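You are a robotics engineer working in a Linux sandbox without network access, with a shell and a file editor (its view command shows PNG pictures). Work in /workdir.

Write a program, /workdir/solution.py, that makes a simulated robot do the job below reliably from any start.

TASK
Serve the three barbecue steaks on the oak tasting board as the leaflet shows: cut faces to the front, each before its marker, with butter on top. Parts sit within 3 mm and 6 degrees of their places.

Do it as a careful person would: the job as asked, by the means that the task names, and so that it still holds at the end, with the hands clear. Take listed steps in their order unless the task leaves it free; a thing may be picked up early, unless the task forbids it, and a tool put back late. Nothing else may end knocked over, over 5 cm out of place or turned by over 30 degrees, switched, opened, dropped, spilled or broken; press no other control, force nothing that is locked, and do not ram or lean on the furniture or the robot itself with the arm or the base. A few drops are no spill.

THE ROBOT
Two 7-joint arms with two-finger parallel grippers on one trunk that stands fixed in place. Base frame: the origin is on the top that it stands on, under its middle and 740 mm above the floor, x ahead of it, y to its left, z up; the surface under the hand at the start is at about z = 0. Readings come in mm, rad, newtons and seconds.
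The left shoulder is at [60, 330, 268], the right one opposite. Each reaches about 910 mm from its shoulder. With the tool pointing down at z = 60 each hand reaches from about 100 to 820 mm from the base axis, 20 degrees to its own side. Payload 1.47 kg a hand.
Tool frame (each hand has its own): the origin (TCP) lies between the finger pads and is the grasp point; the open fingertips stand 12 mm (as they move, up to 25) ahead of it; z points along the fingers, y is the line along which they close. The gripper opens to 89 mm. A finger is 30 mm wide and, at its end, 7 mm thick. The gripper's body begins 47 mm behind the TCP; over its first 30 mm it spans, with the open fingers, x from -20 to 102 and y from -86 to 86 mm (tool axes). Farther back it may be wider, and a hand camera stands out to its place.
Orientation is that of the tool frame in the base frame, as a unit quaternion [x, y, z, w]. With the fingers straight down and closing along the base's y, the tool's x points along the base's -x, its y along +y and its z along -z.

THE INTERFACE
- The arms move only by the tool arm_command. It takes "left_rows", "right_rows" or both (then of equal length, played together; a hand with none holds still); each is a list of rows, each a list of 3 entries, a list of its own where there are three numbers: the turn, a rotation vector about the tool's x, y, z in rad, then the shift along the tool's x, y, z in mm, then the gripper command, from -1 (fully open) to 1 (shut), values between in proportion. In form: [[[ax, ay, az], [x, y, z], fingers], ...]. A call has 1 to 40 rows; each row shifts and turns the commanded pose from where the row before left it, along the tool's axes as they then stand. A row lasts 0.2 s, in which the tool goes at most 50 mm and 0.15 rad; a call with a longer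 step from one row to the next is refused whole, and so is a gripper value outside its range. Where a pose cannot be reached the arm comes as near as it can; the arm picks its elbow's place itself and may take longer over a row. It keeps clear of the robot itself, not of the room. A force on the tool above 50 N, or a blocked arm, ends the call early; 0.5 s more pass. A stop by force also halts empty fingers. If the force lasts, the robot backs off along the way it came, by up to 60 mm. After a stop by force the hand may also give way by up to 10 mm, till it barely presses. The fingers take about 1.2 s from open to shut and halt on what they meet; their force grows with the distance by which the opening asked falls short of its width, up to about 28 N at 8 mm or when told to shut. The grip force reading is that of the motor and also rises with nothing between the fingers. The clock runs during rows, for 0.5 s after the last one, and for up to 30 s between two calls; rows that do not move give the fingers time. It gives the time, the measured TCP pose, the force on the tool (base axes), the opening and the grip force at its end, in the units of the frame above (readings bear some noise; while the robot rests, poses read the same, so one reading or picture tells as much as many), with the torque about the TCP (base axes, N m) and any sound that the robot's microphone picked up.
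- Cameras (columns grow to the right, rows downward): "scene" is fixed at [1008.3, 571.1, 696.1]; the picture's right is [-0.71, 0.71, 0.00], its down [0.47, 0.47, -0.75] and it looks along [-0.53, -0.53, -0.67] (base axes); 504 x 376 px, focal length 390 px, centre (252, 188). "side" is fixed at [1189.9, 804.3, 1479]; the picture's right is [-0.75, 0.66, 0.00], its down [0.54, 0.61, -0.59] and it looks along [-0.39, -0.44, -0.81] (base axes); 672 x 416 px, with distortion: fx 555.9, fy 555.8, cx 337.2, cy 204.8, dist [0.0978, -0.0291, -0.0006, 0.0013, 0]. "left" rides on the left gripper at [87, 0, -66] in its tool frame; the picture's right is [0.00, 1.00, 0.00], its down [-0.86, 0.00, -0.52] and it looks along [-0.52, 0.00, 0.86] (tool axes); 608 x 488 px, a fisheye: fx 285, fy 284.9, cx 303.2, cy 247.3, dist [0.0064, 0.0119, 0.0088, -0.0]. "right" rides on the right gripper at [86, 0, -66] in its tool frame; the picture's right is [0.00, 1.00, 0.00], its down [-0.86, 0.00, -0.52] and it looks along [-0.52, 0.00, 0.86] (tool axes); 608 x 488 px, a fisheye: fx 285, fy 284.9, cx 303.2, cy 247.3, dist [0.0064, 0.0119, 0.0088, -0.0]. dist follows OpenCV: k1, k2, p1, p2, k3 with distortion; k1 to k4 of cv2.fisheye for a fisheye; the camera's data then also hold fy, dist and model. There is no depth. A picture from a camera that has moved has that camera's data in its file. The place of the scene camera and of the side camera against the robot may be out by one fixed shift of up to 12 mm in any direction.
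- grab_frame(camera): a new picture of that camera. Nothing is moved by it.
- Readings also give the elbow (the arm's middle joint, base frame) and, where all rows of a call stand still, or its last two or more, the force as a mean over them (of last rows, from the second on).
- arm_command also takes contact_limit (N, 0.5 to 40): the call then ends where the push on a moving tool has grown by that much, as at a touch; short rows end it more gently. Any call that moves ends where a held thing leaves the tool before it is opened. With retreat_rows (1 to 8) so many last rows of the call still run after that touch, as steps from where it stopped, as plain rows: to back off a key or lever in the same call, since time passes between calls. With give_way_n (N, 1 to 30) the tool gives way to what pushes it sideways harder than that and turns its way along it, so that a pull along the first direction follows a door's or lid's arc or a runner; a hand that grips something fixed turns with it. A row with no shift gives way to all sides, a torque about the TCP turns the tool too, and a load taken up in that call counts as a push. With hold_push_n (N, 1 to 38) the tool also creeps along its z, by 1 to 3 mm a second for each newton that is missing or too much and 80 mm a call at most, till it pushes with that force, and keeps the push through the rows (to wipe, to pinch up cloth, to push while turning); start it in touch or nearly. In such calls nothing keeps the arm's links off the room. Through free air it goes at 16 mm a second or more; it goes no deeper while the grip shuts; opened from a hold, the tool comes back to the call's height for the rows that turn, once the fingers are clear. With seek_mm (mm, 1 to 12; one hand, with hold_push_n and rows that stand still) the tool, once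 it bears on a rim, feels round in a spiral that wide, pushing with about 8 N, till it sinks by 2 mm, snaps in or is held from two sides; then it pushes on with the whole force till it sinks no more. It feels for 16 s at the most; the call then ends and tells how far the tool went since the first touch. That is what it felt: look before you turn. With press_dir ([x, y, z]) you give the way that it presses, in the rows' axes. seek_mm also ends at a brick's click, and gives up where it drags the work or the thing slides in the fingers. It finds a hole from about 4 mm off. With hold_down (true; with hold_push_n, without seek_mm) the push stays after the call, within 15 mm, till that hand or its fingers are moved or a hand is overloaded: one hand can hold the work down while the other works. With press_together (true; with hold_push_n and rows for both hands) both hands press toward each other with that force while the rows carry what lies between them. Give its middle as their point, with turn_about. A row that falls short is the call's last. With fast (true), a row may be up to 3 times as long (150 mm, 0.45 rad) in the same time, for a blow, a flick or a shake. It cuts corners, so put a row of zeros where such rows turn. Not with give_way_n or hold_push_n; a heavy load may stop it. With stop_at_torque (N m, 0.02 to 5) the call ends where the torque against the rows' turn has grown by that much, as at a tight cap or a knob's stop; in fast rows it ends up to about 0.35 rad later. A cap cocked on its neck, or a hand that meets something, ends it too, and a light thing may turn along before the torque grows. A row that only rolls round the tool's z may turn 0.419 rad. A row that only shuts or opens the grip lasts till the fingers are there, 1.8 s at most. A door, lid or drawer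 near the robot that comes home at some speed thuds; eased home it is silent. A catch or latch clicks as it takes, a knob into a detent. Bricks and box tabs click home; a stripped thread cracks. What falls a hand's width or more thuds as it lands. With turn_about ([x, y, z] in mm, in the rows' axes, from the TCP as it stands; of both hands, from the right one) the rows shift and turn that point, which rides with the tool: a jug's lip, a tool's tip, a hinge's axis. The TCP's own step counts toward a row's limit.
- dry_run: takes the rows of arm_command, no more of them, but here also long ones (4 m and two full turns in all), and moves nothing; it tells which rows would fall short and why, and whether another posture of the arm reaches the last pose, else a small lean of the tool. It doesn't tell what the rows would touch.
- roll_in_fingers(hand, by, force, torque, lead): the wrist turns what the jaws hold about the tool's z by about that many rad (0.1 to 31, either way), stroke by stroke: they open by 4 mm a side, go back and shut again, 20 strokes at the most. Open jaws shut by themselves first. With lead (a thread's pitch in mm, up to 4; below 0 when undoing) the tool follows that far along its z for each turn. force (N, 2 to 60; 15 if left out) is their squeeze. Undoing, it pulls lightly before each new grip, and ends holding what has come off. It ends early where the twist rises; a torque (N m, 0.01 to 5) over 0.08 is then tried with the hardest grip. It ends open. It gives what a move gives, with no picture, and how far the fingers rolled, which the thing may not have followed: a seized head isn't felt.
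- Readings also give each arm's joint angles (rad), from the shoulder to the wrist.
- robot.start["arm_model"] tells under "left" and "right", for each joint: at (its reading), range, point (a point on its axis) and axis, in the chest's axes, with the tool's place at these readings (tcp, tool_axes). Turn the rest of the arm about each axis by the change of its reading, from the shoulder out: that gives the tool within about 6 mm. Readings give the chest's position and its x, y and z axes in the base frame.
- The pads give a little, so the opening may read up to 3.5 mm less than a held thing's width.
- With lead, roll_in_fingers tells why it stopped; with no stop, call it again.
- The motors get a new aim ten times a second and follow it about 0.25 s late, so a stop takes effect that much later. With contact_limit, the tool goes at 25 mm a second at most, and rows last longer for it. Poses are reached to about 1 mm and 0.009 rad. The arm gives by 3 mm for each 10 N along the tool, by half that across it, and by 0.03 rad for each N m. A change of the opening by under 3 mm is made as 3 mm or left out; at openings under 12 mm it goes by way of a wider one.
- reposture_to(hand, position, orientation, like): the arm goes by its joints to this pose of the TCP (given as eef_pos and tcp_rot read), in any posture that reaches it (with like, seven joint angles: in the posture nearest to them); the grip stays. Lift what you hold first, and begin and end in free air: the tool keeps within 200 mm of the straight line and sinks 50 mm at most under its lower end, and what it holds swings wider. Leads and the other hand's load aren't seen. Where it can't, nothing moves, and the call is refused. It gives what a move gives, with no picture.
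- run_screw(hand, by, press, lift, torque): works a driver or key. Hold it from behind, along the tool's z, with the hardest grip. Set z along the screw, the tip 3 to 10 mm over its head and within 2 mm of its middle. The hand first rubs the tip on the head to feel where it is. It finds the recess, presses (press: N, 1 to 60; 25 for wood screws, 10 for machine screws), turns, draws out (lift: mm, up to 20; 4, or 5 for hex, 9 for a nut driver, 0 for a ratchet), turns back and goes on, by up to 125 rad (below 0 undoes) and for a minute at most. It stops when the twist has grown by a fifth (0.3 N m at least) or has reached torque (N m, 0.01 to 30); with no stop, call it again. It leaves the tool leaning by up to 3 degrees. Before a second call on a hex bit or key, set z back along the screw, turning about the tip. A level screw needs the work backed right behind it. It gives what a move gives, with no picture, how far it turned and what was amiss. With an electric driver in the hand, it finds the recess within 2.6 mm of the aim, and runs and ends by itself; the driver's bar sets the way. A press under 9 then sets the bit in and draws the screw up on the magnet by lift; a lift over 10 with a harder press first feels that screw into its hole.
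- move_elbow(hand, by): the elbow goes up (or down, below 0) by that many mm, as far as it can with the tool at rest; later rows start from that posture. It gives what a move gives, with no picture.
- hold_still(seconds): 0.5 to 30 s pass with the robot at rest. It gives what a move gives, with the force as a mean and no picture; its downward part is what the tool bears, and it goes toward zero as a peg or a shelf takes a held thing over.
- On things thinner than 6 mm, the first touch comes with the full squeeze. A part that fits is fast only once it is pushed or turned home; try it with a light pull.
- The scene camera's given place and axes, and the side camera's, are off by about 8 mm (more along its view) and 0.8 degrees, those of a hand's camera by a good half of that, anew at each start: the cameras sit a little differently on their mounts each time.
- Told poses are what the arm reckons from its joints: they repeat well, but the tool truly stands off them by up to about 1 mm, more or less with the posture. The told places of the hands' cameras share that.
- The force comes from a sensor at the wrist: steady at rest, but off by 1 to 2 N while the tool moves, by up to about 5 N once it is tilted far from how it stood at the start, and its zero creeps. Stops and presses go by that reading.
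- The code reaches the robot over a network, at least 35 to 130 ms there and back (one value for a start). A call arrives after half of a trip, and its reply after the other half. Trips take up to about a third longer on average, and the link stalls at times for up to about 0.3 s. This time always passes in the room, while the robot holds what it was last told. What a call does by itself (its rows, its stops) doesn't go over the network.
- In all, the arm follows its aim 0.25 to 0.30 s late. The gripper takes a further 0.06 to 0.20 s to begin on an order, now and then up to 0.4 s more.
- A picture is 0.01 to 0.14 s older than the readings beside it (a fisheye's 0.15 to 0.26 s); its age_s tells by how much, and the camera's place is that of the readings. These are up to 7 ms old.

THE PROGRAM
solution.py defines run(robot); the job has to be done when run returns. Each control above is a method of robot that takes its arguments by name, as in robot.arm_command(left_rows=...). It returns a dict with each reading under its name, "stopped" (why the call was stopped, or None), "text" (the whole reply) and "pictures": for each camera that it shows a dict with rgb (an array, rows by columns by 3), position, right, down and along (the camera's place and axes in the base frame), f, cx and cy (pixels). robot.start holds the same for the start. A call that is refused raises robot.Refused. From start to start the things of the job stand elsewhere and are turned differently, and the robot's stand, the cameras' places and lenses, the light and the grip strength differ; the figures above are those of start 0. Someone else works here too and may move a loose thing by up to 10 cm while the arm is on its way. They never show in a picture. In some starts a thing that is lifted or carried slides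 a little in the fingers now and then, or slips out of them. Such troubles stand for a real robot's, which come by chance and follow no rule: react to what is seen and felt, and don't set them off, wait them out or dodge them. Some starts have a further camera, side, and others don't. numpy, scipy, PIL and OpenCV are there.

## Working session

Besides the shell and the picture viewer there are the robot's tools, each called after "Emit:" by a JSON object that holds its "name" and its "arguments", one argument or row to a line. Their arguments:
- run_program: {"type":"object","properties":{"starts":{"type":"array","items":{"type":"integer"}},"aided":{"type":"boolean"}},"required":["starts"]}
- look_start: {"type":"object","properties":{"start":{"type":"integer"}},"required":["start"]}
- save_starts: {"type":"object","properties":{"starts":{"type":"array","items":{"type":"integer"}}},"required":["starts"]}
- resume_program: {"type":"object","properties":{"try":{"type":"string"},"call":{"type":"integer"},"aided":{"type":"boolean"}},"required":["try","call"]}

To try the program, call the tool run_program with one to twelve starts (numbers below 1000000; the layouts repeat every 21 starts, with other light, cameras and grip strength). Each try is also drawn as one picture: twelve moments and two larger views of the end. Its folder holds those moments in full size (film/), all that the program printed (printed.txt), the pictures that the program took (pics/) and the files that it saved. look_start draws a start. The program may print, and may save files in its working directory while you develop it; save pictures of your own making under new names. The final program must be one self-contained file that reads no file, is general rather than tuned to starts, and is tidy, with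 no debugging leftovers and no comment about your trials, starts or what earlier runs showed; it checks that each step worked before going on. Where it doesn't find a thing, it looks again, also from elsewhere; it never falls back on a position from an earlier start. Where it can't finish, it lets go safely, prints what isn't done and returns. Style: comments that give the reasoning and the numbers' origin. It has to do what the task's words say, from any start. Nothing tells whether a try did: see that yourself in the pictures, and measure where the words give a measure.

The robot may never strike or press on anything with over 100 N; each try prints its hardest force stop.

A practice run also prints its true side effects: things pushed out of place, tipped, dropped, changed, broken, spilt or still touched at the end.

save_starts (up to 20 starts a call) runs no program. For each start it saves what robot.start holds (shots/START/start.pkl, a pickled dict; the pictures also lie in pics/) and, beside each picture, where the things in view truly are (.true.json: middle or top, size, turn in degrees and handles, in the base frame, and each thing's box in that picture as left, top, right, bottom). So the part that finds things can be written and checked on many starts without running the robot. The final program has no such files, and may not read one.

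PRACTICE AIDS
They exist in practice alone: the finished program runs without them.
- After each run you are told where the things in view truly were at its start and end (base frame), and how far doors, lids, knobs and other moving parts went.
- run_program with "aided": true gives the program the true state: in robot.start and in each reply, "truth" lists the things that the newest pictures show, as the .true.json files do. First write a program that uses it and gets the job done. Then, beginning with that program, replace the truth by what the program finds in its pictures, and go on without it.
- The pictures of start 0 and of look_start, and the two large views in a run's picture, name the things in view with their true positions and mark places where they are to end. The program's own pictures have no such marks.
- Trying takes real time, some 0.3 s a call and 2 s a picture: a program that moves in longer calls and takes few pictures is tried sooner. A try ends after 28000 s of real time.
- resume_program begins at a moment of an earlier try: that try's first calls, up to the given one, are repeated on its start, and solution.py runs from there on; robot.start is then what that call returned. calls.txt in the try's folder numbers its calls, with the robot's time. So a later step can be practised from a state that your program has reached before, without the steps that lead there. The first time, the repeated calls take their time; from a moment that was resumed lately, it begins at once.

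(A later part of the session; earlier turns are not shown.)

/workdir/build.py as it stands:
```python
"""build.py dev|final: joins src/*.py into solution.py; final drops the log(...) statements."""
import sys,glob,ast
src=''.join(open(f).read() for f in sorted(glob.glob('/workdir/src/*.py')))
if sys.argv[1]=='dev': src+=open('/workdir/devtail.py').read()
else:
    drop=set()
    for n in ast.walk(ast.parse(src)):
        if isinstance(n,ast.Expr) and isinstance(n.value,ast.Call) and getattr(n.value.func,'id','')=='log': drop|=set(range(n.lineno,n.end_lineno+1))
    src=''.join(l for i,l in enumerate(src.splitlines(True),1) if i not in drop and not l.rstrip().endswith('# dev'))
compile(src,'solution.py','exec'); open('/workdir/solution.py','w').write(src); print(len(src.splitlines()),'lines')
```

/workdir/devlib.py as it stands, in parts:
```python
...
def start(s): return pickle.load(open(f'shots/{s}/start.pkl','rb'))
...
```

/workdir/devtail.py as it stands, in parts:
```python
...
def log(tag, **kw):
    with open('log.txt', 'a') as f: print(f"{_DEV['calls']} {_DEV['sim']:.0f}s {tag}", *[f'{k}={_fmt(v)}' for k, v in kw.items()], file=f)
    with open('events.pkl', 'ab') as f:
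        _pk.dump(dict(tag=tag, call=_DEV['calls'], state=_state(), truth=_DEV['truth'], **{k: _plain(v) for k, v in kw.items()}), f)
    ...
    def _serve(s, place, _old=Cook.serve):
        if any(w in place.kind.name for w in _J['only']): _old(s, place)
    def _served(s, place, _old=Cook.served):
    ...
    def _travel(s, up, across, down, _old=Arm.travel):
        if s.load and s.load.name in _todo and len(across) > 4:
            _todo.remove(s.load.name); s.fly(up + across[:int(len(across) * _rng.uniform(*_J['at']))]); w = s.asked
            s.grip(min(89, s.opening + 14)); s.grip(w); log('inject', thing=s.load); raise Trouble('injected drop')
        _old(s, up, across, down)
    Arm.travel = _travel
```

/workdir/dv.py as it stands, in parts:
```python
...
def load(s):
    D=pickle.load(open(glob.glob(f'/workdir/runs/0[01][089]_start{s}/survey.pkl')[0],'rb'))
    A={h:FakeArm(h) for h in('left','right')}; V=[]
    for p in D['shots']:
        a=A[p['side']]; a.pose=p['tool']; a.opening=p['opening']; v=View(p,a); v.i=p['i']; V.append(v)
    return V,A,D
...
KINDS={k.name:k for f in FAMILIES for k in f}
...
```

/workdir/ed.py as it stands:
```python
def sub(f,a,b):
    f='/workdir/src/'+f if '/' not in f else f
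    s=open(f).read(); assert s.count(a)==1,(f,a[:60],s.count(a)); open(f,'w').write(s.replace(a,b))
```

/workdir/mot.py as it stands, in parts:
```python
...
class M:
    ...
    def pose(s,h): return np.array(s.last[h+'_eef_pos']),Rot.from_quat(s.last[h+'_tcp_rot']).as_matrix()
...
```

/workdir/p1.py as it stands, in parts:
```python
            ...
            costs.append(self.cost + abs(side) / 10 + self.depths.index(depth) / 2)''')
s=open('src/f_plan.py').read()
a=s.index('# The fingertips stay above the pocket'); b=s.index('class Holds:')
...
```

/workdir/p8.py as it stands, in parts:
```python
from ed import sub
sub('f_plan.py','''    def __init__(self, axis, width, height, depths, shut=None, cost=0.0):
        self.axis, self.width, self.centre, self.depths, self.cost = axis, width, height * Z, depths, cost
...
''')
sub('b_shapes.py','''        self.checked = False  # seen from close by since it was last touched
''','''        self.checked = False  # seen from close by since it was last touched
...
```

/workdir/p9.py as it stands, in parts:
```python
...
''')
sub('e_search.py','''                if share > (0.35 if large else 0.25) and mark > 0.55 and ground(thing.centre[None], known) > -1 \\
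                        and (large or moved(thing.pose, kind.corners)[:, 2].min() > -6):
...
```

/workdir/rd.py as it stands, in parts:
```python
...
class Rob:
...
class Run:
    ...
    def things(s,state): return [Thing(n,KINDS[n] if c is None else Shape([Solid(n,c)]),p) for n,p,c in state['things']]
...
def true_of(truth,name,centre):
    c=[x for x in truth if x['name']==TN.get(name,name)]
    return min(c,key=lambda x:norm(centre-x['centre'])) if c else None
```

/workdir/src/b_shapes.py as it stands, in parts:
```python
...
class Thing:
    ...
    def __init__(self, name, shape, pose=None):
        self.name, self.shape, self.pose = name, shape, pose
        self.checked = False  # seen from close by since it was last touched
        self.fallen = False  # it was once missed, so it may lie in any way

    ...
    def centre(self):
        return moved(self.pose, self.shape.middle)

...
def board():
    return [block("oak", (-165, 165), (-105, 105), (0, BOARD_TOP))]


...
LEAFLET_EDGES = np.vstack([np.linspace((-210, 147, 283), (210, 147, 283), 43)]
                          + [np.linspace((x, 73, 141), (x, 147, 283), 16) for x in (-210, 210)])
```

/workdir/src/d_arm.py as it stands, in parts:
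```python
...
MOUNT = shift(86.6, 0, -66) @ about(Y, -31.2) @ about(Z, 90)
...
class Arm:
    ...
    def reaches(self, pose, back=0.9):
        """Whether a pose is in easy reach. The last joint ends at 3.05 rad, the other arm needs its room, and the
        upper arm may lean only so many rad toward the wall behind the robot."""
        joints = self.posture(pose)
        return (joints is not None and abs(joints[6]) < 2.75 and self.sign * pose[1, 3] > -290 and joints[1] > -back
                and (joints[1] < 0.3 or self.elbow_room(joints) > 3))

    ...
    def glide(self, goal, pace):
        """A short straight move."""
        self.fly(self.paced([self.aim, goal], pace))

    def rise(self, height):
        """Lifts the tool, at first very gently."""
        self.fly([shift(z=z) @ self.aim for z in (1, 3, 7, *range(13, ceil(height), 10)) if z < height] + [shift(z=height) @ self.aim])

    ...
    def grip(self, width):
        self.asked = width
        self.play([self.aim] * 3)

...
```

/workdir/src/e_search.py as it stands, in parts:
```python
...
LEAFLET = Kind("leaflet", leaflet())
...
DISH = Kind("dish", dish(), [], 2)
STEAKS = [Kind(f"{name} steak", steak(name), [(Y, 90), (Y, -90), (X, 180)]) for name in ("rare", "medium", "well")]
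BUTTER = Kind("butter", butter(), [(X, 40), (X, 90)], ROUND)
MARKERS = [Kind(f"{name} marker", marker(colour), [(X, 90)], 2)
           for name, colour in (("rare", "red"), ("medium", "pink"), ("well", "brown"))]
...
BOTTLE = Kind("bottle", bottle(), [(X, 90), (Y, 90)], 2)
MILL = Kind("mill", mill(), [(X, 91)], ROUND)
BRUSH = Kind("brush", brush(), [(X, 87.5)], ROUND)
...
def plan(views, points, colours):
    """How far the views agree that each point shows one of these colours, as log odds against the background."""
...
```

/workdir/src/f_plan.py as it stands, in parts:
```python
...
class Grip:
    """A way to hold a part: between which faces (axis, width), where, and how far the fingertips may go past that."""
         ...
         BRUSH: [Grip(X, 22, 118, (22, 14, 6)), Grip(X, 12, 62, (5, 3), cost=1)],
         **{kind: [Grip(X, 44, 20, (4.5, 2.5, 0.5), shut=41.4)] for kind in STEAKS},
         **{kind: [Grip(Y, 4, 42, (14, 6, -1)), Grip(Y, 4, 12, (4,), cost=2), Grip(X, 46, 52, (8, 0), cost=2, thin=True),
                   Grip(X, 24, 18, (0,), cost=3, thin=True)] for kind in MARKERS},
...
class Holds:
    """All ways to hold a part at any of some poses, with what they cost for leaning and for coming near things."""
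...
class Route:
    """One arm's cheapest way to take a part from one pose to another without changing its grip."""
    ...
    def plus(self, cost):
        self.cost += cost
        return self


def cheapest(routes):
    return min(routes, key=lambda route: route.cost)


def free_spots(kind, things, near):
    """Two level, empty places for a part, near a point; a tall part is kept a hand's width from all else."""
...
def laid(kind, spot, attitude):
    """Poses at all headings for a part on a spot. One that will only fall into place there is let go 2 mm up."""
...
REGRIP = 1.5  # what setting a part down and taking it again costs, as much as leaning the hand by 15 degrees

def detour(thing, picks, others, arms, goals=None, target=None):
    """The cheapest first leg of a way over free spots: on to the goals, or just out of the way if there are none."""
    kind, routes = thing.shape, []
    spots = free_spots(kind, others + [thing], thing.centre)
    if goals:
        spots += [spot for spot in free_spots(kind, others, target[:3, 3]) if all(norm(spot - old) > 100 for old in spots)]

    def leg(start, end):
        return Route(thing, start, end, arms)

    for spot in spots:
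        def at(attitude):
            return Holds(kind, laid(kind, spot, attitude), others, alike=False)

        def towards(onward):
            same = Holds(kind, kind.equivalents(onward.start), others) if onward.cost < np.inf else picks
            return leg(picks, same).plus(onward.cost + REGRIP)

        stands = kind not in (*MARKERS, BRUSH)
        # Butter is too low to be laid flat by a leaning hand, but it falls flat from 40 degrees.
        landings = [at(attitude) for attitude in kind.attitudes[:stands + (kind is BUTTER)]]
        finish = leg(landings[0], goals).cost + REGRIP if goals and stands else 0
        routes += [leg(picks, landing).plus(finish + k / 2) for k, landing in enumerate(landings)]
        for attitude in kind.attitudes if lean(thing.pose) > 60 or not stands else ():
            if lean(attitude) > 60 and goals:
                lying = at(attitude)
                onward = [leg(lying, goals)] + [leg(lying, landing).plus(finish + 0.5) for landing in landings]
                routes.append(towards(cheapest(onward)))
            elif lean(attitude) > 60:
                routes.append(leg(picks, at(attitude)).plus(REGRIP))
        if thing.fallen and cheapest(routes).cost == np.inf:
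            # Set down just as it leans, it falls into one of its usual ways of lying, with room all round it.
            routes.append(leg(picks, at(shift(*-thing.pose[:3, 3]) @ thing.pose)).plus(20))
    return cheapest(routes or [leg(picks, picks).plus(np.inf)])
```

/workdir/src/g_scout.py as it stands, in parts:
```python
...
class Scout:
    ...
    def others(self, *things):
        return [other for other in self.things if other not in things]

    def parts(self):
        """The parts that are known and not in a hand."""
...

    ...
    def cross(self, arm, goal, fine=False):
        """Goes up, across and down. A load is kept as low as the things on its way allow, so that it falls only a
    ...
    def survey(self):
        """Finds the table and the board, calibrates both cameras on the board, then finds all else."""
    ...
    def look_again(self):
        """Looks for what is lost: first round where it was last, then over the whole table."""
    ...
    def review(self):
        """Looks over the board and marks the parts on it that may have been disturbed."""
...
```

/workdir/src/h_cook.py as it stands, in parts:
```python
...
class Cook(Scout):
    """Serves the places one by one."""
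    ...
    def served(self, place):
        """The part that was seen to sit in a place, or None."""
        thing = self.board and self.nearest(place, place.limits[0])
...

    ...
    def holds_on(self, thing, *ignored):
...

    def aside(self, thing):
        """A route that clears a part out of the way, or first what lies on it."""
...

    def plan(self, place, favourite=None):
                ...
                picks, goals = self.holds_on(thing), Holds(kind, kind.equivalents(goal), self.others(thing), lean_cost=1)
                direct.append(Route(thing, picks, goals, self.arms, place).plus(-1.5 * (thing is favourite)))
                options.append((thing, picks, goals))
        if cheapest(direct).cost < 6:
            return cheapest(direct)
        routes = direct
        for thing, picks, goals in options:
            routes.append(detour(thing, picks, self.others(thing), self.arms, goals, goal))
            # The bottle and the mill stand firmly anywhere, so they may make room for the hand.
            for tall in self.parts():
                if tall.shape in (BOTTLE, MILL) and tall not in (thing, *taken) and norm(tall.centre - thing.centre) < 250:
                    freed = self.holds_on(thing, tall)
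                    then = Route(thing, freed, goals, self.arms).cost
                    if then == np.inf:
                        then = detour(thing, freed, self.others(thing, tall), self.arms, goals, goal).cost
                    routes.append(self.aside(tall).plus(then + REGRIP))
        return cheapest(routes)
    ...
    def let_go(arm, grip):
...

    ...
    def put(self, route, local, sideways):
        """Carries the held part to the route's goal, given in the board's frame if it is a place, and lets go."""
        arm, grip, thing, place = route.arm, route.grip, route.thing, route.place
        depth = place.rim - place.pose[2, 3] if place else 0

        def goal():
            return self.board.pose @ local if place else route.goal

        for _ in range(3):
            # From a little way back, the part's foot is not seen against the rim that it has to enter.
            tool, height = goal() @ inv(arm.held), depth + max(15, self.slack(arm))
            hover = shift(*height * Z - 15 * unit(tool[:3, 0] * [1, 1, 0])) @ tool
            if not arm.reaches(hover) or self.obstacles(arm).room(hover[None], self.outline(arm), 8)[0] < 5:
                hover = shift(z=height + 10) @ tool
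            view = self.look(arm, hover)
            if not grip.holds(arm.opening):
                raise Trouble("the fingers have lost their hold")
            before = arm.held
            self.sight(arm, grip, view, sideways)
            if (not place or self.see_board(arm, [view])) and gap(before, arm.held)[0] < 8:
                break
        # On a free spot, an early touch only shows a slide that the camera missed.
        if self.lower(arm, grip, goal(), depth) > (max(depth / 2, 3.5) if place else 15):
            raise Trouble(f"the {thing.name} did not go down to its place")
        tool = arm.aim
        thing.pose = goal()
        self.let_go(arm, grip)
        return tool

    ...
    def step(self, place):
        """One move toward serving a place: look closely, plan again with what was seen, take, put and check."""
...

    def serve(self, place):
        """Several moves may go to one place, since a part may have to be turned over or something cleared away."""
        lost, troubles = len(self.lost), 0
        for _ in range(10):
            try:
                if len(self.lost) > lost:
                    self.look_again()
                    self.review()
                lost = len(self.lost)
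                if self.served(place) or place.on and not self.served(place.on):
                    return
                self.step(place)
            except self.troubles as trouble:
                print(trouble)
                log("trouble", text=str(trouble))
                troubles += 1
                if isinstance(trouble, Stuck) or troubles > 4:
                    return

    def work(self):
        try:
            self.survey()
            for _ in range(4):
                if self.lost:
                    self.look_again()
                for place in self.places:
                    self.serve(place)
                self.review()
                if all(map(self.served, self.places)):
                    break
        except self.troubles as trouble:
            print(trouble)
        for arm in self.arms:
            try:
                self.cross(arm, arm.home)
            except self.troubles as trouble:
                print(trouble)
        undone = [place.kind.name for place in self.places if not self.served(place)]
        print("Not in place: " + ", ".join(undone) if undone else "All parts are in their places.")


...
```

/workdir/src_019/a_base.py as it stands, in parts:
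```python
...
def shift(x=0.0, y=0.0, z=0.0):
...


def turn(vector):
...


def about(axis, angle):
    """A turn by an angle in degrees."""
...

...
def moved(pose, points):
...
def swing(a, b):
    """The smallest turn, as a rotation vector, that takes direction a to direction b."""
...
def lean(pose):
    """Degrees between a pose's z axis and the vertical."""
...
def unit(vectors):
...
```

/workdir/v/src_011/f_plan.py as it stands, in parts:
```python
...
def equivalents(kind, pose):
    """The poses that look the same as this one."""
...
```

Emit:
{"name": "run_program", "arguments": {
  "starts": [220,221],
  "aided": true
}}

```text
start 220: the program ran to its end; ended at 982 s after 564 calls; force stops 0; side effects: none; picture: runs/021_start220/film.png
truly, at the start (base frame, mm): oak tasting board middle [543.0, 14.0, 11.0], turned 91.0 degrees; cast iron dish middle [512.0, -400.0, 18.0], turned 90.0 degrees; rare steak middle [550.0, 320.0, 24.0], turned 90.0 degrees; herb butter round middle [471.0, 240.0, 16.0], turned 79.0 degrees; rare marker middle [415.0, -240.0, 43.0], turned 90.0 degrees; barbecue sauce dip middle [625.0, -320.0, 25.0], turned 90.0 degrees; cast iron dish middle [480.0, -325.0, 18.0], turned -84.0 degrees; medium steak middle [550.0, 400.0, 24.0], turned 90.0 degrees; herb butter round middle [452.0, 357.0, 16.0], turned -114.0 degrees; medium marker middle [415.0, -400.0, 43.0], turned 90.0 degrees; chili flakes dip middle [643.0, -386.0, 25.0], turned -88.0 degrees; cast iron dish middle [512.0, -240.0, 18.0], turned 90.0 degrees; well done steak middle [550.0, 240.0, 24.0], turned 90.0 degrees; herb butter round middle [621.0, 368.0, 16.0], turned 38.0 degrees; well done marker middle [415.0, -320.0, 43.0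], turned 90.0 degrees; horseradish dip middle [637.0, -479.0, 16.0], turned -2.0 degrees
truly, at the end (base frame, mm): oak tasting board middle [542.0, 11.0, 11.0], turned 92.0 degrees; cast iron dish middle [529.0, 49.0, 24.0], turned 92.0 degrees; rare steak middle [530.0, 37.0, 41.0], turned -88.0 degrees; herb butter round middle [471.0, 240.0, 16.0], turned 79.0 degrees; rare marker middle [415.0, -240.0, 43.0], turned 90.0 degrees; barbecue sauce dip middle [625.0, -320.0, 25.0], turned 90.0 degrees; cast iron dish middle [531.0, -31.0, 24.0], turned -88.0 degrees; medium steak middle [545.0, -42.0, 42.0], turned -28.0 degrees; herb butter round middle [452.0, 357.0, 16.0], turned -114.0 degrees; medium marker middle [415.0, -400.0, 43.0], turned 90.0 degrees; chili flakes dip middle [643.0, -386.0, 25.0], turned -88.0 degrees; cast iron dish middle [534.0, -111.0, 24.0], turned 92.0 degrees; well done steak middle [550.0, 240.0, 24.0], turned 90.0 degrees; herb butter round middle [621.0, 368.0, 16.0], turned 38.0 degrees; well done marker middle [415.0, -320.0, 43.0], turned 90.0 degrees; horseradish dip middle [615.0, 51.0, 30.0], turned 40.0 degrees
the dish slipped out of the fingers
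the dish slipped out of the fingers
the rare steak slipped out of the fingers
there is no way to move the rare steak
the medium steak slipped out of the fingers
there is no way to move the medium steak
there is no way to move the rare steak
there is no way to move the rare steak
there is no way to move the medium steak
there is no way to move the rare steak
there is no way to move the rare steak
there is no way to move the medium steak
there is no way to move the rare steak
there is no way to move the rare steak
there is no way to move the medium steak
there is no way to move the rare steak
Not in place: rare steak, medium steak, well steak, butter, butter, butter
real 546s cpu 161s sim 982s calls 564 pics 105

start 221: the program ran to its end; ended at 1561 s after 962 calls; force stops 0; side effects: none; picture: runs/021_start221/film.png
truly, at the start (base frame, mm): oak tasting board middle [507.0, -6.0, 11.0], turned 85.0 degrees; cast iron dish middle [526.0, -403.0, 18.0], turned 87.0 degrees; rare steak middle [568.0, 313.0, 24.0], turned 96.0 degrees; herb butter round middle [688.0, 240.0, 11.0], turned 45.0 degrees; rare marker middle [436.0, -238.0, 43.0], turned 87.0 degrees; barbecue sauce dip middle [643.0, -328.0, 25.0], turned 87.0 degrees; cast iron dish middle [530.0, -323.0, 18.0], turned 87.0 degrees; medium steak middle [550.0, 400.0, 24.0], turned 90.0 degrees; herb butter round middle [481.0, 281.0, 16.0], turned -27.0 degrees; medium marker middle [429.0, -398.0, 43.0], turned 87.0 degrees; chili flakes dip middle [646.0, -248.0, 25.0], turned 87.0 degrees; cast iron dish middle [516.0, -238.0, 18.0], turned 103.0 degrees; well done steak middle [550.0, 240.0, 24.0], turned 90.0 degrees; herb butter round middle [469.0, 415.0,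 16.0], turned 87.0 degrees; well done marker middle [433.0, -318.0, 43.0], turned 87.0 degrees; horseradish dip middle [651.0, -435.0, 25.0], turned 165.0 degrees
truly, at the end (base frame, mm): oak tasting board middle [507.0, -6.0, 11.0], turned 85.0 degrees; cast iron dish middle [491.0, -47.0, 24.0], turned 85.0 degrees; rare steak middle [485.0, -127.0, 34.0], turned 85.0 degrees; herb butter round middle [480.0, -126.0, 55.0], turned -8.0 degrees; rare marker middle [436.0, -238.0, 43.0], turned 87.0 degrees; barbecue sauce dip middle [643.0, -328.0, 25.0], turned 87.0 degrees; cast iron dish middle [485.0, -127.0, 24.0], turned 85.0 degrees; medium steak middle [490.0, -48.0, 34.0], turned 85.0 degrees; herb butter round middle [488.0, -46.0, 55.0], turned -102.0 degrees; medium marker middle [429.0, -398.0, 43.0], turned 87.0 degrees; chili flakes dip middle [646.0, -248.0, 25.0], turned 87.0 degrees; cast iron dish middle [498.0, 33.0, 24.0], turned 85.0 degrees; well done steak middle [498.0, 33.0, 34.0], turned 86.0 degrees; herb butter round middle [493.0, 34.0, 55.0], turned 125.0 degrees; well done marker middle [433.0, -318.0, 43.0], turned 87.0 degrees; horseradish dip middle [583.0, 26.0, 30.0], turned -144.0 degrees
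the dish slipped out of the fingers
the rare steak slipped out of the fingers
the medium steak slipped out of the fingers
the well steak slipped out of the fingers
the butter slipped out of the fingers
the butter slipped out of the fingers
the butter slipped out of the fingers
All parts are in their places.
real 871s cpu 216s sim 1561s calls 962 pics 165
```

```bash
cd /workdir && grep -n "inject\|find\|examine thing=\(rare\|medium\) steak\|examine thing=dish" runs/021_start220/log.txt | cut -c1-210 | sed -n 2,22p; python - <<'EOF'
from rd import *
for r in('021_start220','021_start221'):
    R=Run(r); last=None
    for e in R.E:
        if e['tag']=='inject': last=e['thing']
        if e['tag']=='find' and last:
            t=true_of(e['truth'],last[0],last[1][:3,3]); print(r,e['call'],last[0],last[1][:3,3].round(),'->',t and (t['centre'],t['tilt'],t['yaw']),[ (n,moved(p,KINDS[n].middle).round(),round(lean(p))) for n,p in e['found']],e['lost']); last=None
print([ (x['name'],x['centre'],x['tilt']) for x in Run('021_start220').E[-1]['truth'] if 'steak' in x['name']])
EOF
```

```text
3:75 148s examine thing=dish@([512.2 -239.9 9.0][-0.0 0.0 -90.1]) marks=[1.19, 1.21] odds=[2.48, 2.52] change=[0.69, 0.16] at=([-253.3 36.6 8.9][-0.0 0.0 178.5]) views=[#16, #17] names=[2.51]
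6:82 162s inject thing=dish@([517.0 -135.5 40.3][-0.1 0.1 90.9])
7:82 162s trouble text=injected drop opening=49.60 thing=dish@([517.0 -135.5 40.3][-0.1 0.1 90.9])
9:101 191s find found=[dish@([517.1 -135.8 21.6][0.3 -0.3 -89.1])] lost=[] views=[#18, #19, #20, #21]
14:136 245s examine thing=dish@([517.0 -135.6 22.2][-0.6 -0.0 -89.0]) marks=[1.13, 1.13] odds=[2.54, 2.46] change=[1.06, 0.79] at=([-149.6 30.0 22.2][0.6 -0.4 179.6]) views=[#26, #27] names=[2.50]
20:162 280s examine thing=dish@([480.0 -540.7 -0.0][0.0 -0.0 -120.1]) marks=[1.22, 1.23] odds=[2.81, 2.78] change=[0.68, 0.11] at=([-553.6 77.1 -0.1][-0.0 0.1 148.5]) views=[#29, #30] names=[2.81]
22:168 289s examine thing=dish@([529.7 -572.9 0.1][-0.0 0.0 -120.2]) marks=[0.50, 0.98] odds=[-0.62, 2.89] change=[59.30, 0.13] at=([-587.1 28.2 0.1][-0.0 0.1 148.3]) views=[#31, #32] names=[1.85]
24:174 297s examine thing=dish@([529.4 -573.0 0.0][-0.0 0.0 -120.1]) marks=[1.26, 1.26] odds=[2.82, 2.85] change=[0.30, 0.10] at=([-587.1 28.5 0.0][-0.0 0.1 148.4]) views=[#33, #34] names=[2.85]
30:194 331s find found=[dish@([528.6 -572.2 -0.0][-0.0 -0.0 61.1])] lost=[] views=[#35, #36, #37, #38]
33:224 380s examine thing=dish@([528.6 -572.2 0.0][-0.0 0.0 -118.9]) marks=[1.21, 1.21] odds=[2.70, 2.85] change=[0.05, 0.04] at=([-586.2 28.3 -0.1][-0.0 -0.0 149.7]) views=[#43, #44] names=[2.80]
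41:247 412s examine thing=dish@([534.9 -107.4 15.3][0.2 0.1 91.3]) marks=[1.21] odds=[2.37, 2.34] change=[0.76, 0.22] at=([-121.6 11.4 14.9][0.1 -0.1 -0.1]) views=[#46, #47] names=[2.37]
43:253 420s examine thing=dish@([480.3 -324.8 8.8][-0.0 -0.0 95.5]) marks=[1.13, 1.14] odds=[2.49, 2.64] change=[0.61, 0.08] at=([-337.5 71.2 8.1][-0.1 -0.1 4.2]) views=[#48, #49] names=[2.59]
51:275 452s examine thing=dish@([532.3 -27.9 15.3][0.5 1.3 92.0]) marks=[1.14] odds=[2.45, 2.48] change=[0.27, 1.22] at=([-42.0 11.9 15.0][1.0 0.4 0.5]) views=[#51, #52] names=[2.47]
53:281 460s examine thing=dish@([511.7 -399.8 8.8][-0.0 0.0 -90.0]) marks=[1.24, 1.24] odds=[2.65, 2.55] change=[0.14, 0.08] at=([-413.3 42.0 8.1][-0.1 0.1 178.5]) views=[#53, #54] names=[2.60]
64:308 505s examine thing=dish@([529.3 49.3 15.5][0.4 1.9 91.9]) marks=[1.06] odds=[2.29, 2.35] change=[0.56, 1.69] at=([38.3 11.9 15.1][1.4 0.8 0.4]) views=[#56, #57] names=[2.32]
66:317 518s examine thing=rare steak@([550.0 319.6 9.4][0.0 0.0 89.9]) marks=[1.21, 1.21] odds=[2.23, 2.37] change=[0.23, 0.51] at=([308.0 -15.9 9.3][-0.0 -0.1 -1.6]) views=[#58, #59] names=[2.33, 1.53, 1.48]
69:329 536s inject thing=rare steak@([532.1 64.8 52.1][0.0 -0.2 90.6])
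70:329 536s trouble text=injected drop opening=40.90 thing=rare steak@([532.1 64.8 52.1][0.0 -0.2 90.6])
72:347 564s find found=[rare steak@([529.7 47.4 50.6][98.8 -95.6 46.6])] lost=[] views=[#60, #61, #62, #63]
79:370 623s examine thing=rare steak@([529.3 47.0 50.9][100.1 -97.5 46.5]) marks=[0.86, 0.86] odds=[1.16, 1.43, 1.66] change=[0.48, 2.08] at=([36.6 11.8 50.7][-0.0 -131.2 1.2]) views=[#68, #69, #70] names=[1.45
82:380 644s examine thing=medium steak@([550.2 399.3 9.5][0.0 0.0 90.1]) marks=[1.19, 1.19] odds=[2.30, 2.28] change=[0.45, 0.15] at=([388.2 -18.7 9.6][0.1 -0.0 -1.4]) views=[#71, #72] names=[1.64, 2.30, 1.38]
021_start220 101 dish [ 517. -135.   40.] -> ([517.0, -136.0, 31.0], 0, 91.0) [('dish', array([ 517., -136.,   31.]), 0)] []
021_start220 347 rare steak [532.  65.  52.] -> ([530.0, 37.0, 41.0], 131, -88.0) [('rare steak', array([530.,  37.,  42.]), 129)] []
021_start220 409 medium steak [517. -11.  78.] -> ([545.0, -42.0, 42.0], 156, -28.0) [('medium steak', array([545., -41.,  43.]), 157)] []
021_start221 106 dish [ 473. -133.   41.] -> ([473.0, -134.0, 31.0], 0, 87.0) [('dish', array([ 473., -134.,   31.]), 1)] []
021_start221 296 rare steak [489. -42.  52.] -> ([492.0, -47.0, 34.0], 0, 78.0) [('rare steak', array([491., -46.,  35.]), 10)] []
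021_start221 420 medium steak [502.  96.  53.] -> ([502.0, 96.0, 37.0], 0, 86.0) [('medium steak', array([502.,  95.,  36.]), 4)] []
021_start221 504 well steak [517. 137.  40.] -> ([517.0, 136.0, 37.0], 0, 87.0) [('well steak', array([517., 136.,  37.]), 1)] []
021_start221 582 butter [472.  -1.  67.] -> ([472.0, -2.0, 34.0], 43, -34.0) [('butter', array([472.,  -2.,  34.]), 42)] []
021_start221 642 butter [467.  -2.  67.] -> ([461.0, -18.0, 45.0], 101, -24.0) [('butter', array([461., -18.,  45.]), 102)] []
021_start221 696 butter [584.  77.  46.] -> ([585.0, 77.0, 29.0], 0, 9.0) [('butter', array([585.,  77.,  28.]), 1)] []
[('rare steak', [530.0, 37.0, 41.0], 131), ('medium steak', [545.0, -42.0, 42.0], 156), ('well done steak', [550.0, 240.0, 24.0], 0)]
```

```bash
cd /workdir && python - <<'EOF'
from rd import *
R=Run('021_start221')
for x in R.E[0]['truth'][:7]: print({k:v for k,v in x.items() if k not in('box',)})
for r in('021_start221','017_start2','016_start4'):
  print([(e['thing'][0][:6],round(e['opening'],1),round(e['squeeze'],1)) for e in Run(r).E if e['tag']=='grip' and('steak' in e['thing'][0] or 'butter' in e['thing'][0])])
EOF
```

```text
{'name': 'oak tasting board', 'centre': [507.0, -6.0, 11.0], 'size': [330.0, 210.0, 22.0], 'yaw': 85.0, 'tilt': 0, 'foot_top_z': [0.0, 22.0]}
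{'name': 'cast iron dish', 'centre': [526.0, -403.0, 18.0], 'size': [58.0, 92.0, 18.0], 'yaw': 87.0, 'tilt': 0, 'foot_top_z': [9.0, 27.0]}
{'name': 'rare steak', 'centre': [568.0, 313.0, 24.0], 'size': [44.0, 73.0, 29.0], 'yaw': 96.0, 'tilt': 0, 'foot_top_z': [9.0, 38.0]}
{'name': 'herb butter round', 'centre': [688.0, 240.0, 11.0], 'size': [24.0, 24.0, 13.0], 'yaw': 45.0, 'tilt': 33, 'foot_top_z': [-3.0, 26.0]}
{'name': 'rare marker', 'centre': [436.0, -238.0, 43.0], 'size': [46.0, 4.0, 64.0], 'yaw': 87.0, 'tilt': 0, 'foot_top_z': [11.0, 75.0]}
{'name': 'barbecue sauce dip', 'centre': [643.0, -328.0, 25.0], 'size': [44.0, 44.0, 32.0], 'yaw': 87.0, 'tilt': 0, 'foot_top_z': [9.0, 41.0]}
{'name': 'cast iron dish', 'centre': [530.0, -323.0, 18.0], 'size': [58.0, 92.0, 18.0], 'yaw': 87.0, 'tilt': 0, 'foot_top_z': [9.0, 27.0]}
[('rare s', 43.3, 5.2), ('rare s', 43.7, 4.2), ('rare s', 43.7, 3.7), ('medium', 43.3, 4.9), ('medium', 43.7, 5.1), ('well s', 43.3, 4.1), ('well s', 43.3, 5.3), ('butter', 22.9, 3.4), ('butter', 22.9, 3.9), ('butter', 22.9, 2.8), ('butter', 22.9, 3.7), ('butter', 22.5, 3.7), ('butter', 22.9, 3.7), ('butter', 22.9, 3.1), ('butter', 22.9, 3.8)]
[('rare s', 43.0, 5.6), ('medium', 43.0, 4.8), ('well s', 43.0, 5.5), ('butter', 22.8, 4.3), ('butter', 22.4, 6.0), ('butter', 22.8, 3.4)]
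[('rare s', 43.1, 5.3), ('medium', 43.1, 4.4), ('well s', 43.1, 5.2), ('butter', 22.7, 3.3), ('butter', 22.7, 4.4), ('butter', 22.7, 4.4), ('butter', 22.7, 3.5), ('butter', 22.7, 2.7)]
```

```bash
cd /workdir && cat > p10.py <<'EOF'
from ed import sub
sub('f_plan.py','''         **{kind: [Grip(X, 44, 20, (4.5, 2.5, 0.5), shut=41.4)] for kind in STEAKS},
''','''         **{kind: [Grip(X, 44, 20, (4.5, 2.5, 0.5), shut=41.4), Grip(Y, 73, 2, (10, 7, 4), shut=70.4, cost=3)]
            for kind in STEAKS},
''')
sub('e_search.py','''[(Y, 90), (Y, -90), (X, 180)]) for name in ("rare", "medium", "well")]''','''[(Y, 40), (Y, -40), (Y, 90), (Y, -90), (X, 180)])
          for name in ("rare", "medium", "well")]''')
sub('f_plan.py','''        # Butter is too low to be laid flat by a leaning hand, but it falls flat from 40 degrees.
        landings = [at(attitude) for attitude in kind.attitudes[:stands + (kind is BUTTER)]]
''','''        # Butter and steak are too low to be laid flat by a leaning hand, but they fall flat from 40 degrees.
        landings = [at(attitude) for attitude in kind.attitudes if stands and lean(attitude) < 60]
''')
sub('f_plan.py','''.plus(finish + k / 2) for k, landing in enumerate(landings)]''','''.plus(finish + (k > 0) / 2) for k, landing in enumerate(landings)]''')
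EOF
python p10.py; python - <<'EOF'
s=open('/workdir/devtail.py').read()
s=s.replace("w = s.asked\n","w = s.asked\n            if _J.get('tilt'):\n                c = shift(*s.load.centre); ax = s.load.pose[:3, 1] if 'steak' in s.load.name else unit(_rng.normal(size=3) * [1, 1, 0]); a = _rng.uniform(*_J['tilt'])\n                g = max((shift(z=_J['lift']) @ c @ about(ax, k * a) @ inv(c) @ s.aim for k in (1, -1)), key=lambda g: s.reaches(g) * 1000 + (g @ MOUNT)[2, 3]); s.glide(shift(z=_J['lift']) @ s.aim, 30); s.glide(g, 30)\n")
s=s.replace("s.grip(min(89, s.opening + 14)); s.grip(w)","s.grip(min(89, s.opening + (40 if _J.get('tilt') else 14))); s.rise(20); s.grip(w)")
s=s.replace("any(w in place.kind.name for w in _J['only'])","any(w in place.kind.name.split() for w in _J['only'])")
open('/workdir/devtail.py','w').write(s)
EOF
python build.py dev; cat > t47.py <<'EOF'
"""plans for the state at a logged event: RUN call placeindex"""
from rd import *
R=Run(sys.argv[1]); e=[e for e in R.E if e['call']<=int(sys.argv[2])][-1]; rob=Rob(R.start); rob.Refused=Exception; c=Cook(rob); c.things=R.things(e['state']); c.lost=[]; c.board=[t for t in c.things if t.name=='board'][0]
for t in c.things:
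    t.checked=t.fallen=True
    if t.shape is LEAFLET:
        for a in c.arms: a.fence=moved(t.pose,LEAFLET_EDGES)
for k in sys.argv[3:]:
    p=c.places[int(k)]
    for _ in range(5):
        if c.served(p): break
        t0=time.time(); r=c.plan(p)
        if r.cost==np.inf: print(p.kind.name,'no way',r.thing.name); break
        print(p.kind.name,':',r.thing.name,f'cost {r.cost:.1f} {r.arm.side} w{r.grip.width} lean {180-lean(r.start@r.tool):.0f}/{180-lean(r.goal@r.tool):.0f} part {lean(r.start):.0f}->{lean(r.goal):.0f} at {r.goal[:3,3].round()} {time.time()-t0:.0f}s')
        r.thing.pose=r.goal
        if 10<lean(r.goal)<60: g=turn(swing(r.goal[:3,2],Z))@r.goal; g[:3,3]=np.r_[r.thing.centre[:2],0]; r.thing.pose=g
EOF
python t47.py 021_start220 9999 3 4 5
```

```text
2000 lines
rare steak : rare steak cost 23.9 left w73 lean 4/4 part 131->131 at [496. 504.  33.] 13s
rare steak : rare steak cost 24.4 left w73 lean 4/4 part 131->131 at [571. 604.  33.] 9s
rare steak : rare steak cost 24.5 left w73 lean 4/4 part 131->131 at [496. 504.  33.] 8s
rare steak : rare steak cost 24.4 left w73 lean 4/4 part 131->131 at [571. 604.  33.] 10s
rare steak : rare steak cost 24.5 left w73 lean 4/4 part 131->131 at [496. 504.  33.] 9s
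medium steak : medium steak cost 6.9 right w73 lean 23/0 part 157->180 at [ 505. -515.   28.] 5s
medium steak : medium steak cost 16.7 right w73 lean 30/60 part 180->90 at [ 498. -527.   22.] 11s
medium steak : medium steak cost 8.0 right w73 lean 45/5 part 90->40 at [ 363. -595.   11.] 10s
medium steak : medium steak cost 0.6 right w44 lean 0/0 part 0->0 at [531. -31.  20.] 0s
well steak : well steak cost 0.6 left w44 lean 0/0 part 0->0 at [529.  49.  20.] 0s
```

```bash
cd /workdir && python - <<'EOF'
s=open('src/f_plan.py').read()
i=s.index('def detour(')
s=s[:i]+'''def detour(thing, picks, others, arms, goals=None, target=None):
    """The cheapest first leg of a way over free spots: on to the goals, or just out of the way if there are none."""
    kind, stands = thing.shape, thing.shape not in (*MARKERS, BRUSH)
    spots = free_spots(kind, others + [thing], thing.centre)
    if goals:
        spots += [spot for spot in free_spots(kind, others, target[:3, 3]) if all(norm(spot - old) > 100 for old in spots)]

    def leg(start, end):
        return Route(thing, start, end, arms)

    def at(spot, attitude):
        return Holds(kind, laid(kind, spot, attitude), others, alike=False)

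    routes = [leg(picks, picks).plus(np.inf)]
    for spot in spots:
        # Butter and steak are too low to be laid flat by a leaning hand, but they fall flat from 40 degrees.
        upright = [at(spot, attitude) for attitude in kind.attitudes if stands and lean(attitude) < 60]
        finish = leg(upright[0], goals).cost + REGRIP if goals and stands else 0
        routes += [leg(picks, landing).plus(finish + (k > 0) / 2) for k, landing in enumerate(upright)]
        for attitude in kind.attitudes:
            if lean(attitude) > 60 and (lean(thing.pose) > 60 or not stands):
                lying, rest = at(spot, attitude), 0
                if goals:
                    onward = cheapest([leg(lying, goals)] + [leg(lying, landing).plus(finish + 0.5) for landing in upright])
                    rest = onward.cost + REGRIP
                    if rest < np.inf:
                        routes.append(leg(picks, Holds(kind, kind.equivalents(onward.start), others)).plus(rest))
                routes.append(leg(picks, lying).plus(rest + 3 * REGRIP))  # at a heading that may need yet another move
    if thing.fallen and cheapest(routes).cost == np.inf:
        # Set down just as it leans, it falls into one of its usual ways of lying, with room all round it.
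        routes += [leg(picks, at(spot, shift(*-thing.pose[:3, 3]) @ thing.pose)).plus(20) for spot in spots]
    return cheapest(routes)
'''
open('src/f_plan.py','w').write(s)
EOF
python t47.py 021_start220 9999 3; python build.py dev; echo '{"only":["steak","dish"],"drop":["rare steak","well steak","medium steak"],"at":[0.5,1.0],"tilt":[20,50],"lift":25}' > drop.json; python mock.py 4 6 8 10 12 15 17 18 2>&1 | cut -c1-330
```

```text
rare steak : rare steak cost 23.9 left w73 lean 4/4 part 131->131 at [496. 504.  33.] 25s
rare steak : rare steak cost 24.4 left w73 lean 4/4 part 131->131 at [571. 604.  33.] 20s
rare steak : rare steak cost 24.5 left w73 lean 4/4 part 131->131 at [496. 504.  33.] 10s
rare steak : rare steak cost 24.4 left w73 lean 4/4 part 131->131 at [571. 604.  33.] 10s
rare steak : rare steak cost 24.5 left w73 lean 4/4 part 131->131 at [496. 504.  33.] 9s
1998 lines
Still running in the background as job /tmp/bash_jobs.1000/c8a3c733f4e6 (pid 6534).
```

```bash
cd /workdir; pkill -f mock.py; (timeout 200 python mock.py 4 > o1.txt 2>&1 & timeout 200 python mock.py 15 > o2.txt 2>&1; wait); cut -c1-400 o1.txt | head; cut -c1-400 o2.txt | head
```

```text
All parts are in their places.
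4 cpu 95s sim 764s rep 35 j2 -0.57 j7 2.37 room 16  | mill 9.4 l 14/14 w38 ->580,367 l91 | mill 4.0 l 61/30 w38 0 []
All parts are in their places.
15 cpu 120s sim 811s rep 61 j2 -0.52 j7 2.54 room 10  | butter 5.8 l 30/20 w24 ->527,362 l40 | bottle 7.0 l 30/60 w56 0 []
```

```bash
cd /workdir; OMP_NUM_THREADS=1 OPENBLAS_NUM_THREADS=1 timeout 500 python -m cProfile -o prof.out mock.py 15 | cut -c1-200; python -c "
import pstats; pstats.Stats('prof.out').sort_stats('cumtime').print_stats(22)" | cut -c1-130 | tail -26
```

```text
All parts are in their places.
15 cpu 106s sim 811s rep 61 j2 -0.52 j7 2.54 room 10  | butter 5.8 l 30/20 w24 ->527,362 l40 | bottle 7.0 l 30/60 w56 0 []

   ncalls  tottime  percall  cumtime  percall filename:lineno(function)
    537/1    0.006    0.000  106.828  106.828 {built-in method builtins.exec}
        1    0.000    0.000  106.828  106.828 mock.py:1(<module>)
        1    0.000    0.000  104.582  104.582 /workdir/src/h_cook.py:311(work)
       18    0.000    0.000  102.681    5.705 /workdir/src/h_cook.py:292(serve)
       19    0.015    0.001  102.673    5.404 /workdir/src/h_cook.py:257(step)
       39    0.005    0.000   81.647    2.094 /workdir/src/h_cook.py:63(plan)
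      164    0.599    0.004   54.798    0.334 /workdir/src/f_plan.py:89(__init__)
        7    0.008    0.001   51.746    7.392 /workdir/src/f_plan.py:190(detour)
     5931   11.663    0.002   36.401    0.006 /workdir/src/f_plan.py:29(room)
      697    0.568    0.001   29.987    0.043 /workdir/src/f_plan.py:10(__init__)
      172    0.012    0.000   25.336    0.147 /workdir/src/f_plan.py:133(__init__)
     2312    0.099    0.000   25.292    0.011 /workdir/src/f_plan.py:110(best)
    15616    0.638    0.000   24.743    0.002 /workdir/src/e_search.py:53(ground)
      119    0.001    0.000   24.488    0.206 /workdir/src/f_plan.py:197(leg)
     5967    3.699    0.001   24.357    0.004 /workdir/src/f_plan.py:25(under)
    25421    0.045    0.000   22.948    0.001 /workdir/src/d_arm.py:104(reaches)
       40    0.001    0.000   22.929    0.573 /workdir/src/f_plan.py:200(at)
    16190    2.531    0.000   22.255    0.001 /workdir/src/c_vision.py:79(first_hits)
    20167   10.617    0.001   21.073    0.001 /workdir/src/f_plan.py:22(cells)
    33727    0.423    0.000   20.680    0.001 /workdir/src/d_arm.py:66(posture)
     6436    1.988    0.000   19.490    0.003 /workdir/src/d_arm.py:78(reach_for)
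      359    0.005    0.000   15.732    0.044 /workdir/src/g_scout.py:33(obstacles)
```

```bash
cd /workdir && python - <<'EOF'
s=open('src/h_cook.py').read()
i=s.index('    def serve(self, place):'); j=s.index('        for arm in self.arms:\n            try:\n                self.cross(arm, arm.home)')
s=s[:i]+'''    def due(self, place):
        """Whether a place is still to be served and what lies under it is there."""
        return not self.served(place) and (place.on is None or self.served(place.on) is not None)

    def serve(self, place):
        """Several moves may go to one place, since a part may have to be turned over or something cleared away."""
        sought, troubles = [thing for thing in self.lost if thing.shape is not place.kind], 0
        for _ in range(12):
            if not self.due(place) or troubles > 4:
                return
            try:
                if any(thing not in sought for thing in self.lost):
                    self.look_again()
                    sought = list(self.lost)
                    self.review()  # what fell may have struck something
                else:
                    self.step(place)
            except self.troubles as trouble:
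                print(trouble)
                log("trouble", text=str(trouble))
                troubles += 5 if isinstance(trouble, Stuck) else 1

    def serve_all(self):
        """Always works on the earliest of the leaflet's steps, which have three places each. A part that is stuck
        may be freed by serving the others of its step, so it gets a second turn after them."""
        failures = dict.fromkeys(self.places, 0)
        for _ in range(3 * len(self.places)):
            waiting = [(k // 3, failures[place], k) for k, place in enumerate(self.places) if self.due(place) and failures[place] < 2]
            if not waiting:
                return
            place = self.places[min(waiting)[2]]
            self.serve(place)
            failures[place] += self.due(place)

    def work(self):
        try:
            self.survey()
            for _ in range(4):
                if self.lost:
                    self.look_again()
                self.serve_all()
                self.review()
                if all(map(self.served, self.places)):
                    break
        except self.troubles as trouble:
            print(trouble)
'''+s[j:]
old=s[s.index('            # The bottle and the mill stand firmly anywhere'):s.index('        return cheapest(routes)\n\n    # ------------------------------------------------------------ handling')]
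s=s.replace(old,'''            # The bottle and the mill stand firmly anywhere, so they may make room for the hand; so may what fell.
            for other in self.parts():
                near = min(norm(other.centre - thing.centre), norm(other.centre - goal[:3, 3])) < 250
                if near and (other.shape in (BOTTLE, MILL) or other.fallen) and other not in (thing, *taken):
                    rest = self.others(thing, other)
                    freed = self.holds_on(thing, other), Holds(kind, kind.equivalents(goal), rest, lean_cost=1)
                    then = Route(thing, *freed, self.arms).cost
                    if then == np.inf:
                        then = detour(thing, freed[0], rest, self.arms, freed[1], goal).cost
                    routes.append(self.aside(other).plus(then + REGRIP))
''')
open('src/h_cook.py','w').write(s)
EOF
python t47.py 021_start220 9999 3; python build.py dev; cat drop.json; sed -i 's/^    if _J\[.only.\]: Cook.serve, Cook.served = _serve, _served/    if _J["only"]: Cook.served = _served/' devtail.py; python build.py dev
```

```text
rare steak : rare steak cost 23.9 left w73 lean 4/4 part 131->131 at [496. 504.  33.] 109s
rare steak : rare steak cost 24.4 left w73 lean 4/4 part 131->131 at [571. 604.  33.] 136s
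rare steak : rare steak cost 24.5 left w73 lean 4/4 part 131->131 at [496. 504.  33.] 75s
rare steak : rare steak cost 24.4 left w73 lean 4/4 part 131->131 at [571. 604.  33.] 64s
rare steak : rare steak cost 24.5 left w73 lean 4/4 part 131->131 at [496. 504.  33.] 66s
2014 lines
{"only":["steak","dish"],"drop":["rare steak","well steak","medium steak"],"at":[0.5,1.0],"tilt":[20,50],"lift":25}
2014 lines
```

```bash
cd /workdir && python - <<'EOF'
from ed import sub
sub('h_cook.py','''        thing.pose = goal()
        self.let_go(arm, grip)
        return tool''','''        thing.pose, thing.fallen = goal(), False
        self.let_go(arm, grip)
        return tool''')
sub('b_shapes.py','# it was once missed, so it may lie in any way','# it was missed since it was last put down, so it may lie in any way')
EOF
sed -i "s/t.checked=t.fallen=True/t.checked=True; t.fallen=t.shape in GRIPS and lean(t.pose)>45/; s/^        r.thing.pose=r.goal/        r.thing.pose=r.goal; r.thing.fallen=False/" t47.py; cat >> t47.py <<'EOF'
    goal=c.board.pose@c.places[3].pose; G=Holds(kind,kind.equivalents(goal),O,lean_cost=1); print('goal styles',np.isfinite(G.costs.min(1)).sum())
    H=[Holds(kind,laid(kind,spot,a),O,alike=False) for a in kind.attitudes]; print(spot,Route(t,H[0],G,c.arms).cost,[[round(Route(t,H[i],H[j],c.arms).cost,1) for j in(1,2)] for i in(3,4)])
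EOF
D=-d python t47.py 021_start220 9999 | tail -2
```

```text
goal styles 0
[505. 510.   0.] inf [[np.float64(5.6), inf], [inf, np.float64(5.6)]]
```

```bash
cd /workdir && sed -i 's/@ thing.pose)).plus(20) for spot/@ thing.pose)).plus(50) for spot/' src/f_plan.py && python t47.py 021_start220 9999 3 && python build.py dev
```

```text
rare steak : medium steak cost 27.3 right w73 lean 20/15 part 157->180 at [ 505. -515.   28.] 41s
rare steak : rare steak cost 14.6 right w73 lean 11/30 part 131->90 at [ 398. -627.   22.] 33s
rare steak : rare steak cost 8.0 right w73 lean 45/5 part 90->40 at [ 338. -520.   11.] 11s
rare steak : rare steak cost 0.6 right w44 lean 0/0 part 0->0 at [ 533. -111.   20.] 0s
2014 lines
```

Emit:
{"name": "run_program", "arguments": {
  "starts": [223,224],
  "aided": true
}}

```text
start 223: the program ran to its end; ended at 1084 s after 625 calls; force stops 0; side effects: none; picture: runs/022_start223/film.png
truly, at the start (base frame, mm): oak tasting board middle [535.0, -3.0, 11.0], turned 94.0 degrees; cast iron dish middle [512.0, -400.0, 18.0], turned 90.0 degrees; rare steak middle [550.0, 320.0, 24.0], turned 90.0 degrees; herb butter round middle [675.0, 221.0, 16.0], turned -124.0 degrees; rare marker middle [415.0, -240.0, 43.0], turned 90.0 degrees; barbecue sauce dip middle [641.0, -323.0, 25.0], turned -73.0 degrees; cast iron dish middle [512.0, -320.0, 18.0], turned 90.0 degrees; medium steak middle [550.0, 400.0, 24.0], turned 90.0 degrees; herb butter round middle [450.0, 352.0, 16.0], turned 101.0 degrees; medium marker middle [415.0, -400.0, 43.0], turned 90.0 degrees; chili flakes dip middle [644.0, -249.0, 25.0], turned 80.0 degrees; cast iron dish middle [512.0, -240.0, 18.0], turned 90.0 degrees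; well done steak middle [550.0, 240.0, 24.0], turned 90.0 degrees; herb butter round middle [354.0, 302.0, 7.0], turned -20.0 degrees; well done marker middle [415.0, -320.0, 43.0], turned 90.0 degrees; horseradish dip middle [600.0, -475.0, 16.0], turned 91.0 degrees
truly, at the end (base frame, mm): oak tasting board middle [534.0, -3.0, 11.0], turned 94.0 degrees; cast iron dish middle [526.0, -45.0, 24.0], turned 94.0 degrees; rare steak middle [531.0, -126.0, 34.0], turned 94.0 degrees; herb butter round middle [675.0, 221.0, 16.0], turned -124.0 degrees; rare marker middle [415.0, -240.0, 43.0], turned 90.0 degrees; barbecue sauce dip middle [641.0, -323.0, 25.0], turned -73.0 degrees; cast iron dish middle [530.0, -126.0, 24.0], turned 94.0 degrees; medium steak middle [525.0, -46.0, 34.0], turned 94.0 degrees; herb butter round middle [450.0, 352.0, 16.0], turned 101.0 degrees; medium marker middle [415.0, -400.0, 43.0], turned 90.0 degrees; chili flakes dip middle [644.0, -249.0, 25.0], turned 80.0 degrees; cast iron dish middle [521.0, 35.0, 24.0], turned 94.0 degrees; well done steak middle [521.0, 34.0, 34.0], turned 94.0 degrees; herb butter round middle [354.0, 302.0, 7.0], turned -20.0 degrees; well done marker middle [415.0, -320.0, 43.0], turned 90.0 degrees; horseradish dip middle [600.0, -475.0, 16.0], turned 91.0 degrees
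the rare steak slipped out of the fingers
the medium steak slipped out of the fingers
the well steak slipped out of the fingers
All parts are in their places.
real 613s cpu 149s sim 1084s calls 625 pics 114

start 224: the program ran to its end; ended at 794 s after 457 calls; force stops 0; side effects: none; picture: runs/022_start224/film.png
truly, at the start (base frame, mm): oak tasting board middle [513.0, 40.0, 11.0], turned 88.0 degrees; cast iron dish middle [462.0, -350.0, 18.0], turned 90.0 degrees; rare steak middle [486.0, 381.0, 24.0], turned 95.0 degrees; herb butter round middle [560.0, 254.0, 16.0], turned 99.0 degrees; rare marker middle [365.0, -190.0, 43.0], turned 90.0 degrees; barbecue sauce dip middle [575.0, -297.0, 25.0], turned 35.0 degrees; cast iron dish middle [462.0, -270.0, 18.0], turned 90.0 degrees; medium steak middle [500.0, 450.0, 24.0], turned 90.0 degrees; herb butter round middle [582.0, 352.0, 16.0], turned 36.0 degrees; medium marker middle [365.0, -350.0, 43.0], turned 90.0 degrees; chili flakes dip middle [575.0, -190.0, 25.0], turned 90.0 degrees; cast iron dish middle [462.0, -190.0, 18.0], turned 90.0 degrees; well done steak middle [496.0, 263.0, 24.0], turned -95.0 degrees; herb butter round middle [573.0, 423.0, 16.0], turned -123.0 degrees; well done marker middle [365.0, -270.0, 43.0], turned 90.0 degrees; horseradish dip middle [488.0, -429.0, 16.0], turned -173.0 degrees
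truly, at the end (base frame, mm): oak tasting board middle [513.0, 40.0, 11.0], turned 88.0 degrees; cast iron dish middle [498.0, -82.0, 24.0], turned 88.0 degrees; rare steak middle [499.0, -82.0, 34.0], turned 90.0 degrees; herb butter round middle [560.0, 254.0, 16.0], turned 99.0 degrees; rare marker middle [365.0, -190.0, 43.0], turned 90.0 degrees; barbecue sauce dip middle [575.0, -297.0, 25.0], turned 35.0 degrees; cast iron dish middle [500.0, -2.0, 24.0], turned 88.0 degrees; medium steak middle [498.0, -2.0, 34.0], turned 88.0 degrees; herb butter round middle [582.0, 352.0, 16.0], turned 36.0 degrees; medium marker middle [365.0, -350.0, 43.0], turned 90.0 degrees; chili flakes dip middle [575.0, -190.0, 25.0], turned 90.0 degrees; cast iron dish middle [501.0, 78.0, 24.0], turned 89.0 degrees; well done steak middle [501.0, 78.0, 34.0], turned 88.0 degrees; herb butter round middle [573.0, 423.0, 16.0], turned -123.0 degrees; well done marker middle [365.0, -270.0, 43.0], turned 90.0 degrees; horseradish dip middle [488.0, -429.0, 16.0], turned -173.0 degrees
the rare steak slipped out of the fingers
the medium steak slipped out of the fingers
the well steak slipped out of the fingers
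All parts are in their places.
real 456s cpu 108s sim 794s calls 457 pics 96
```

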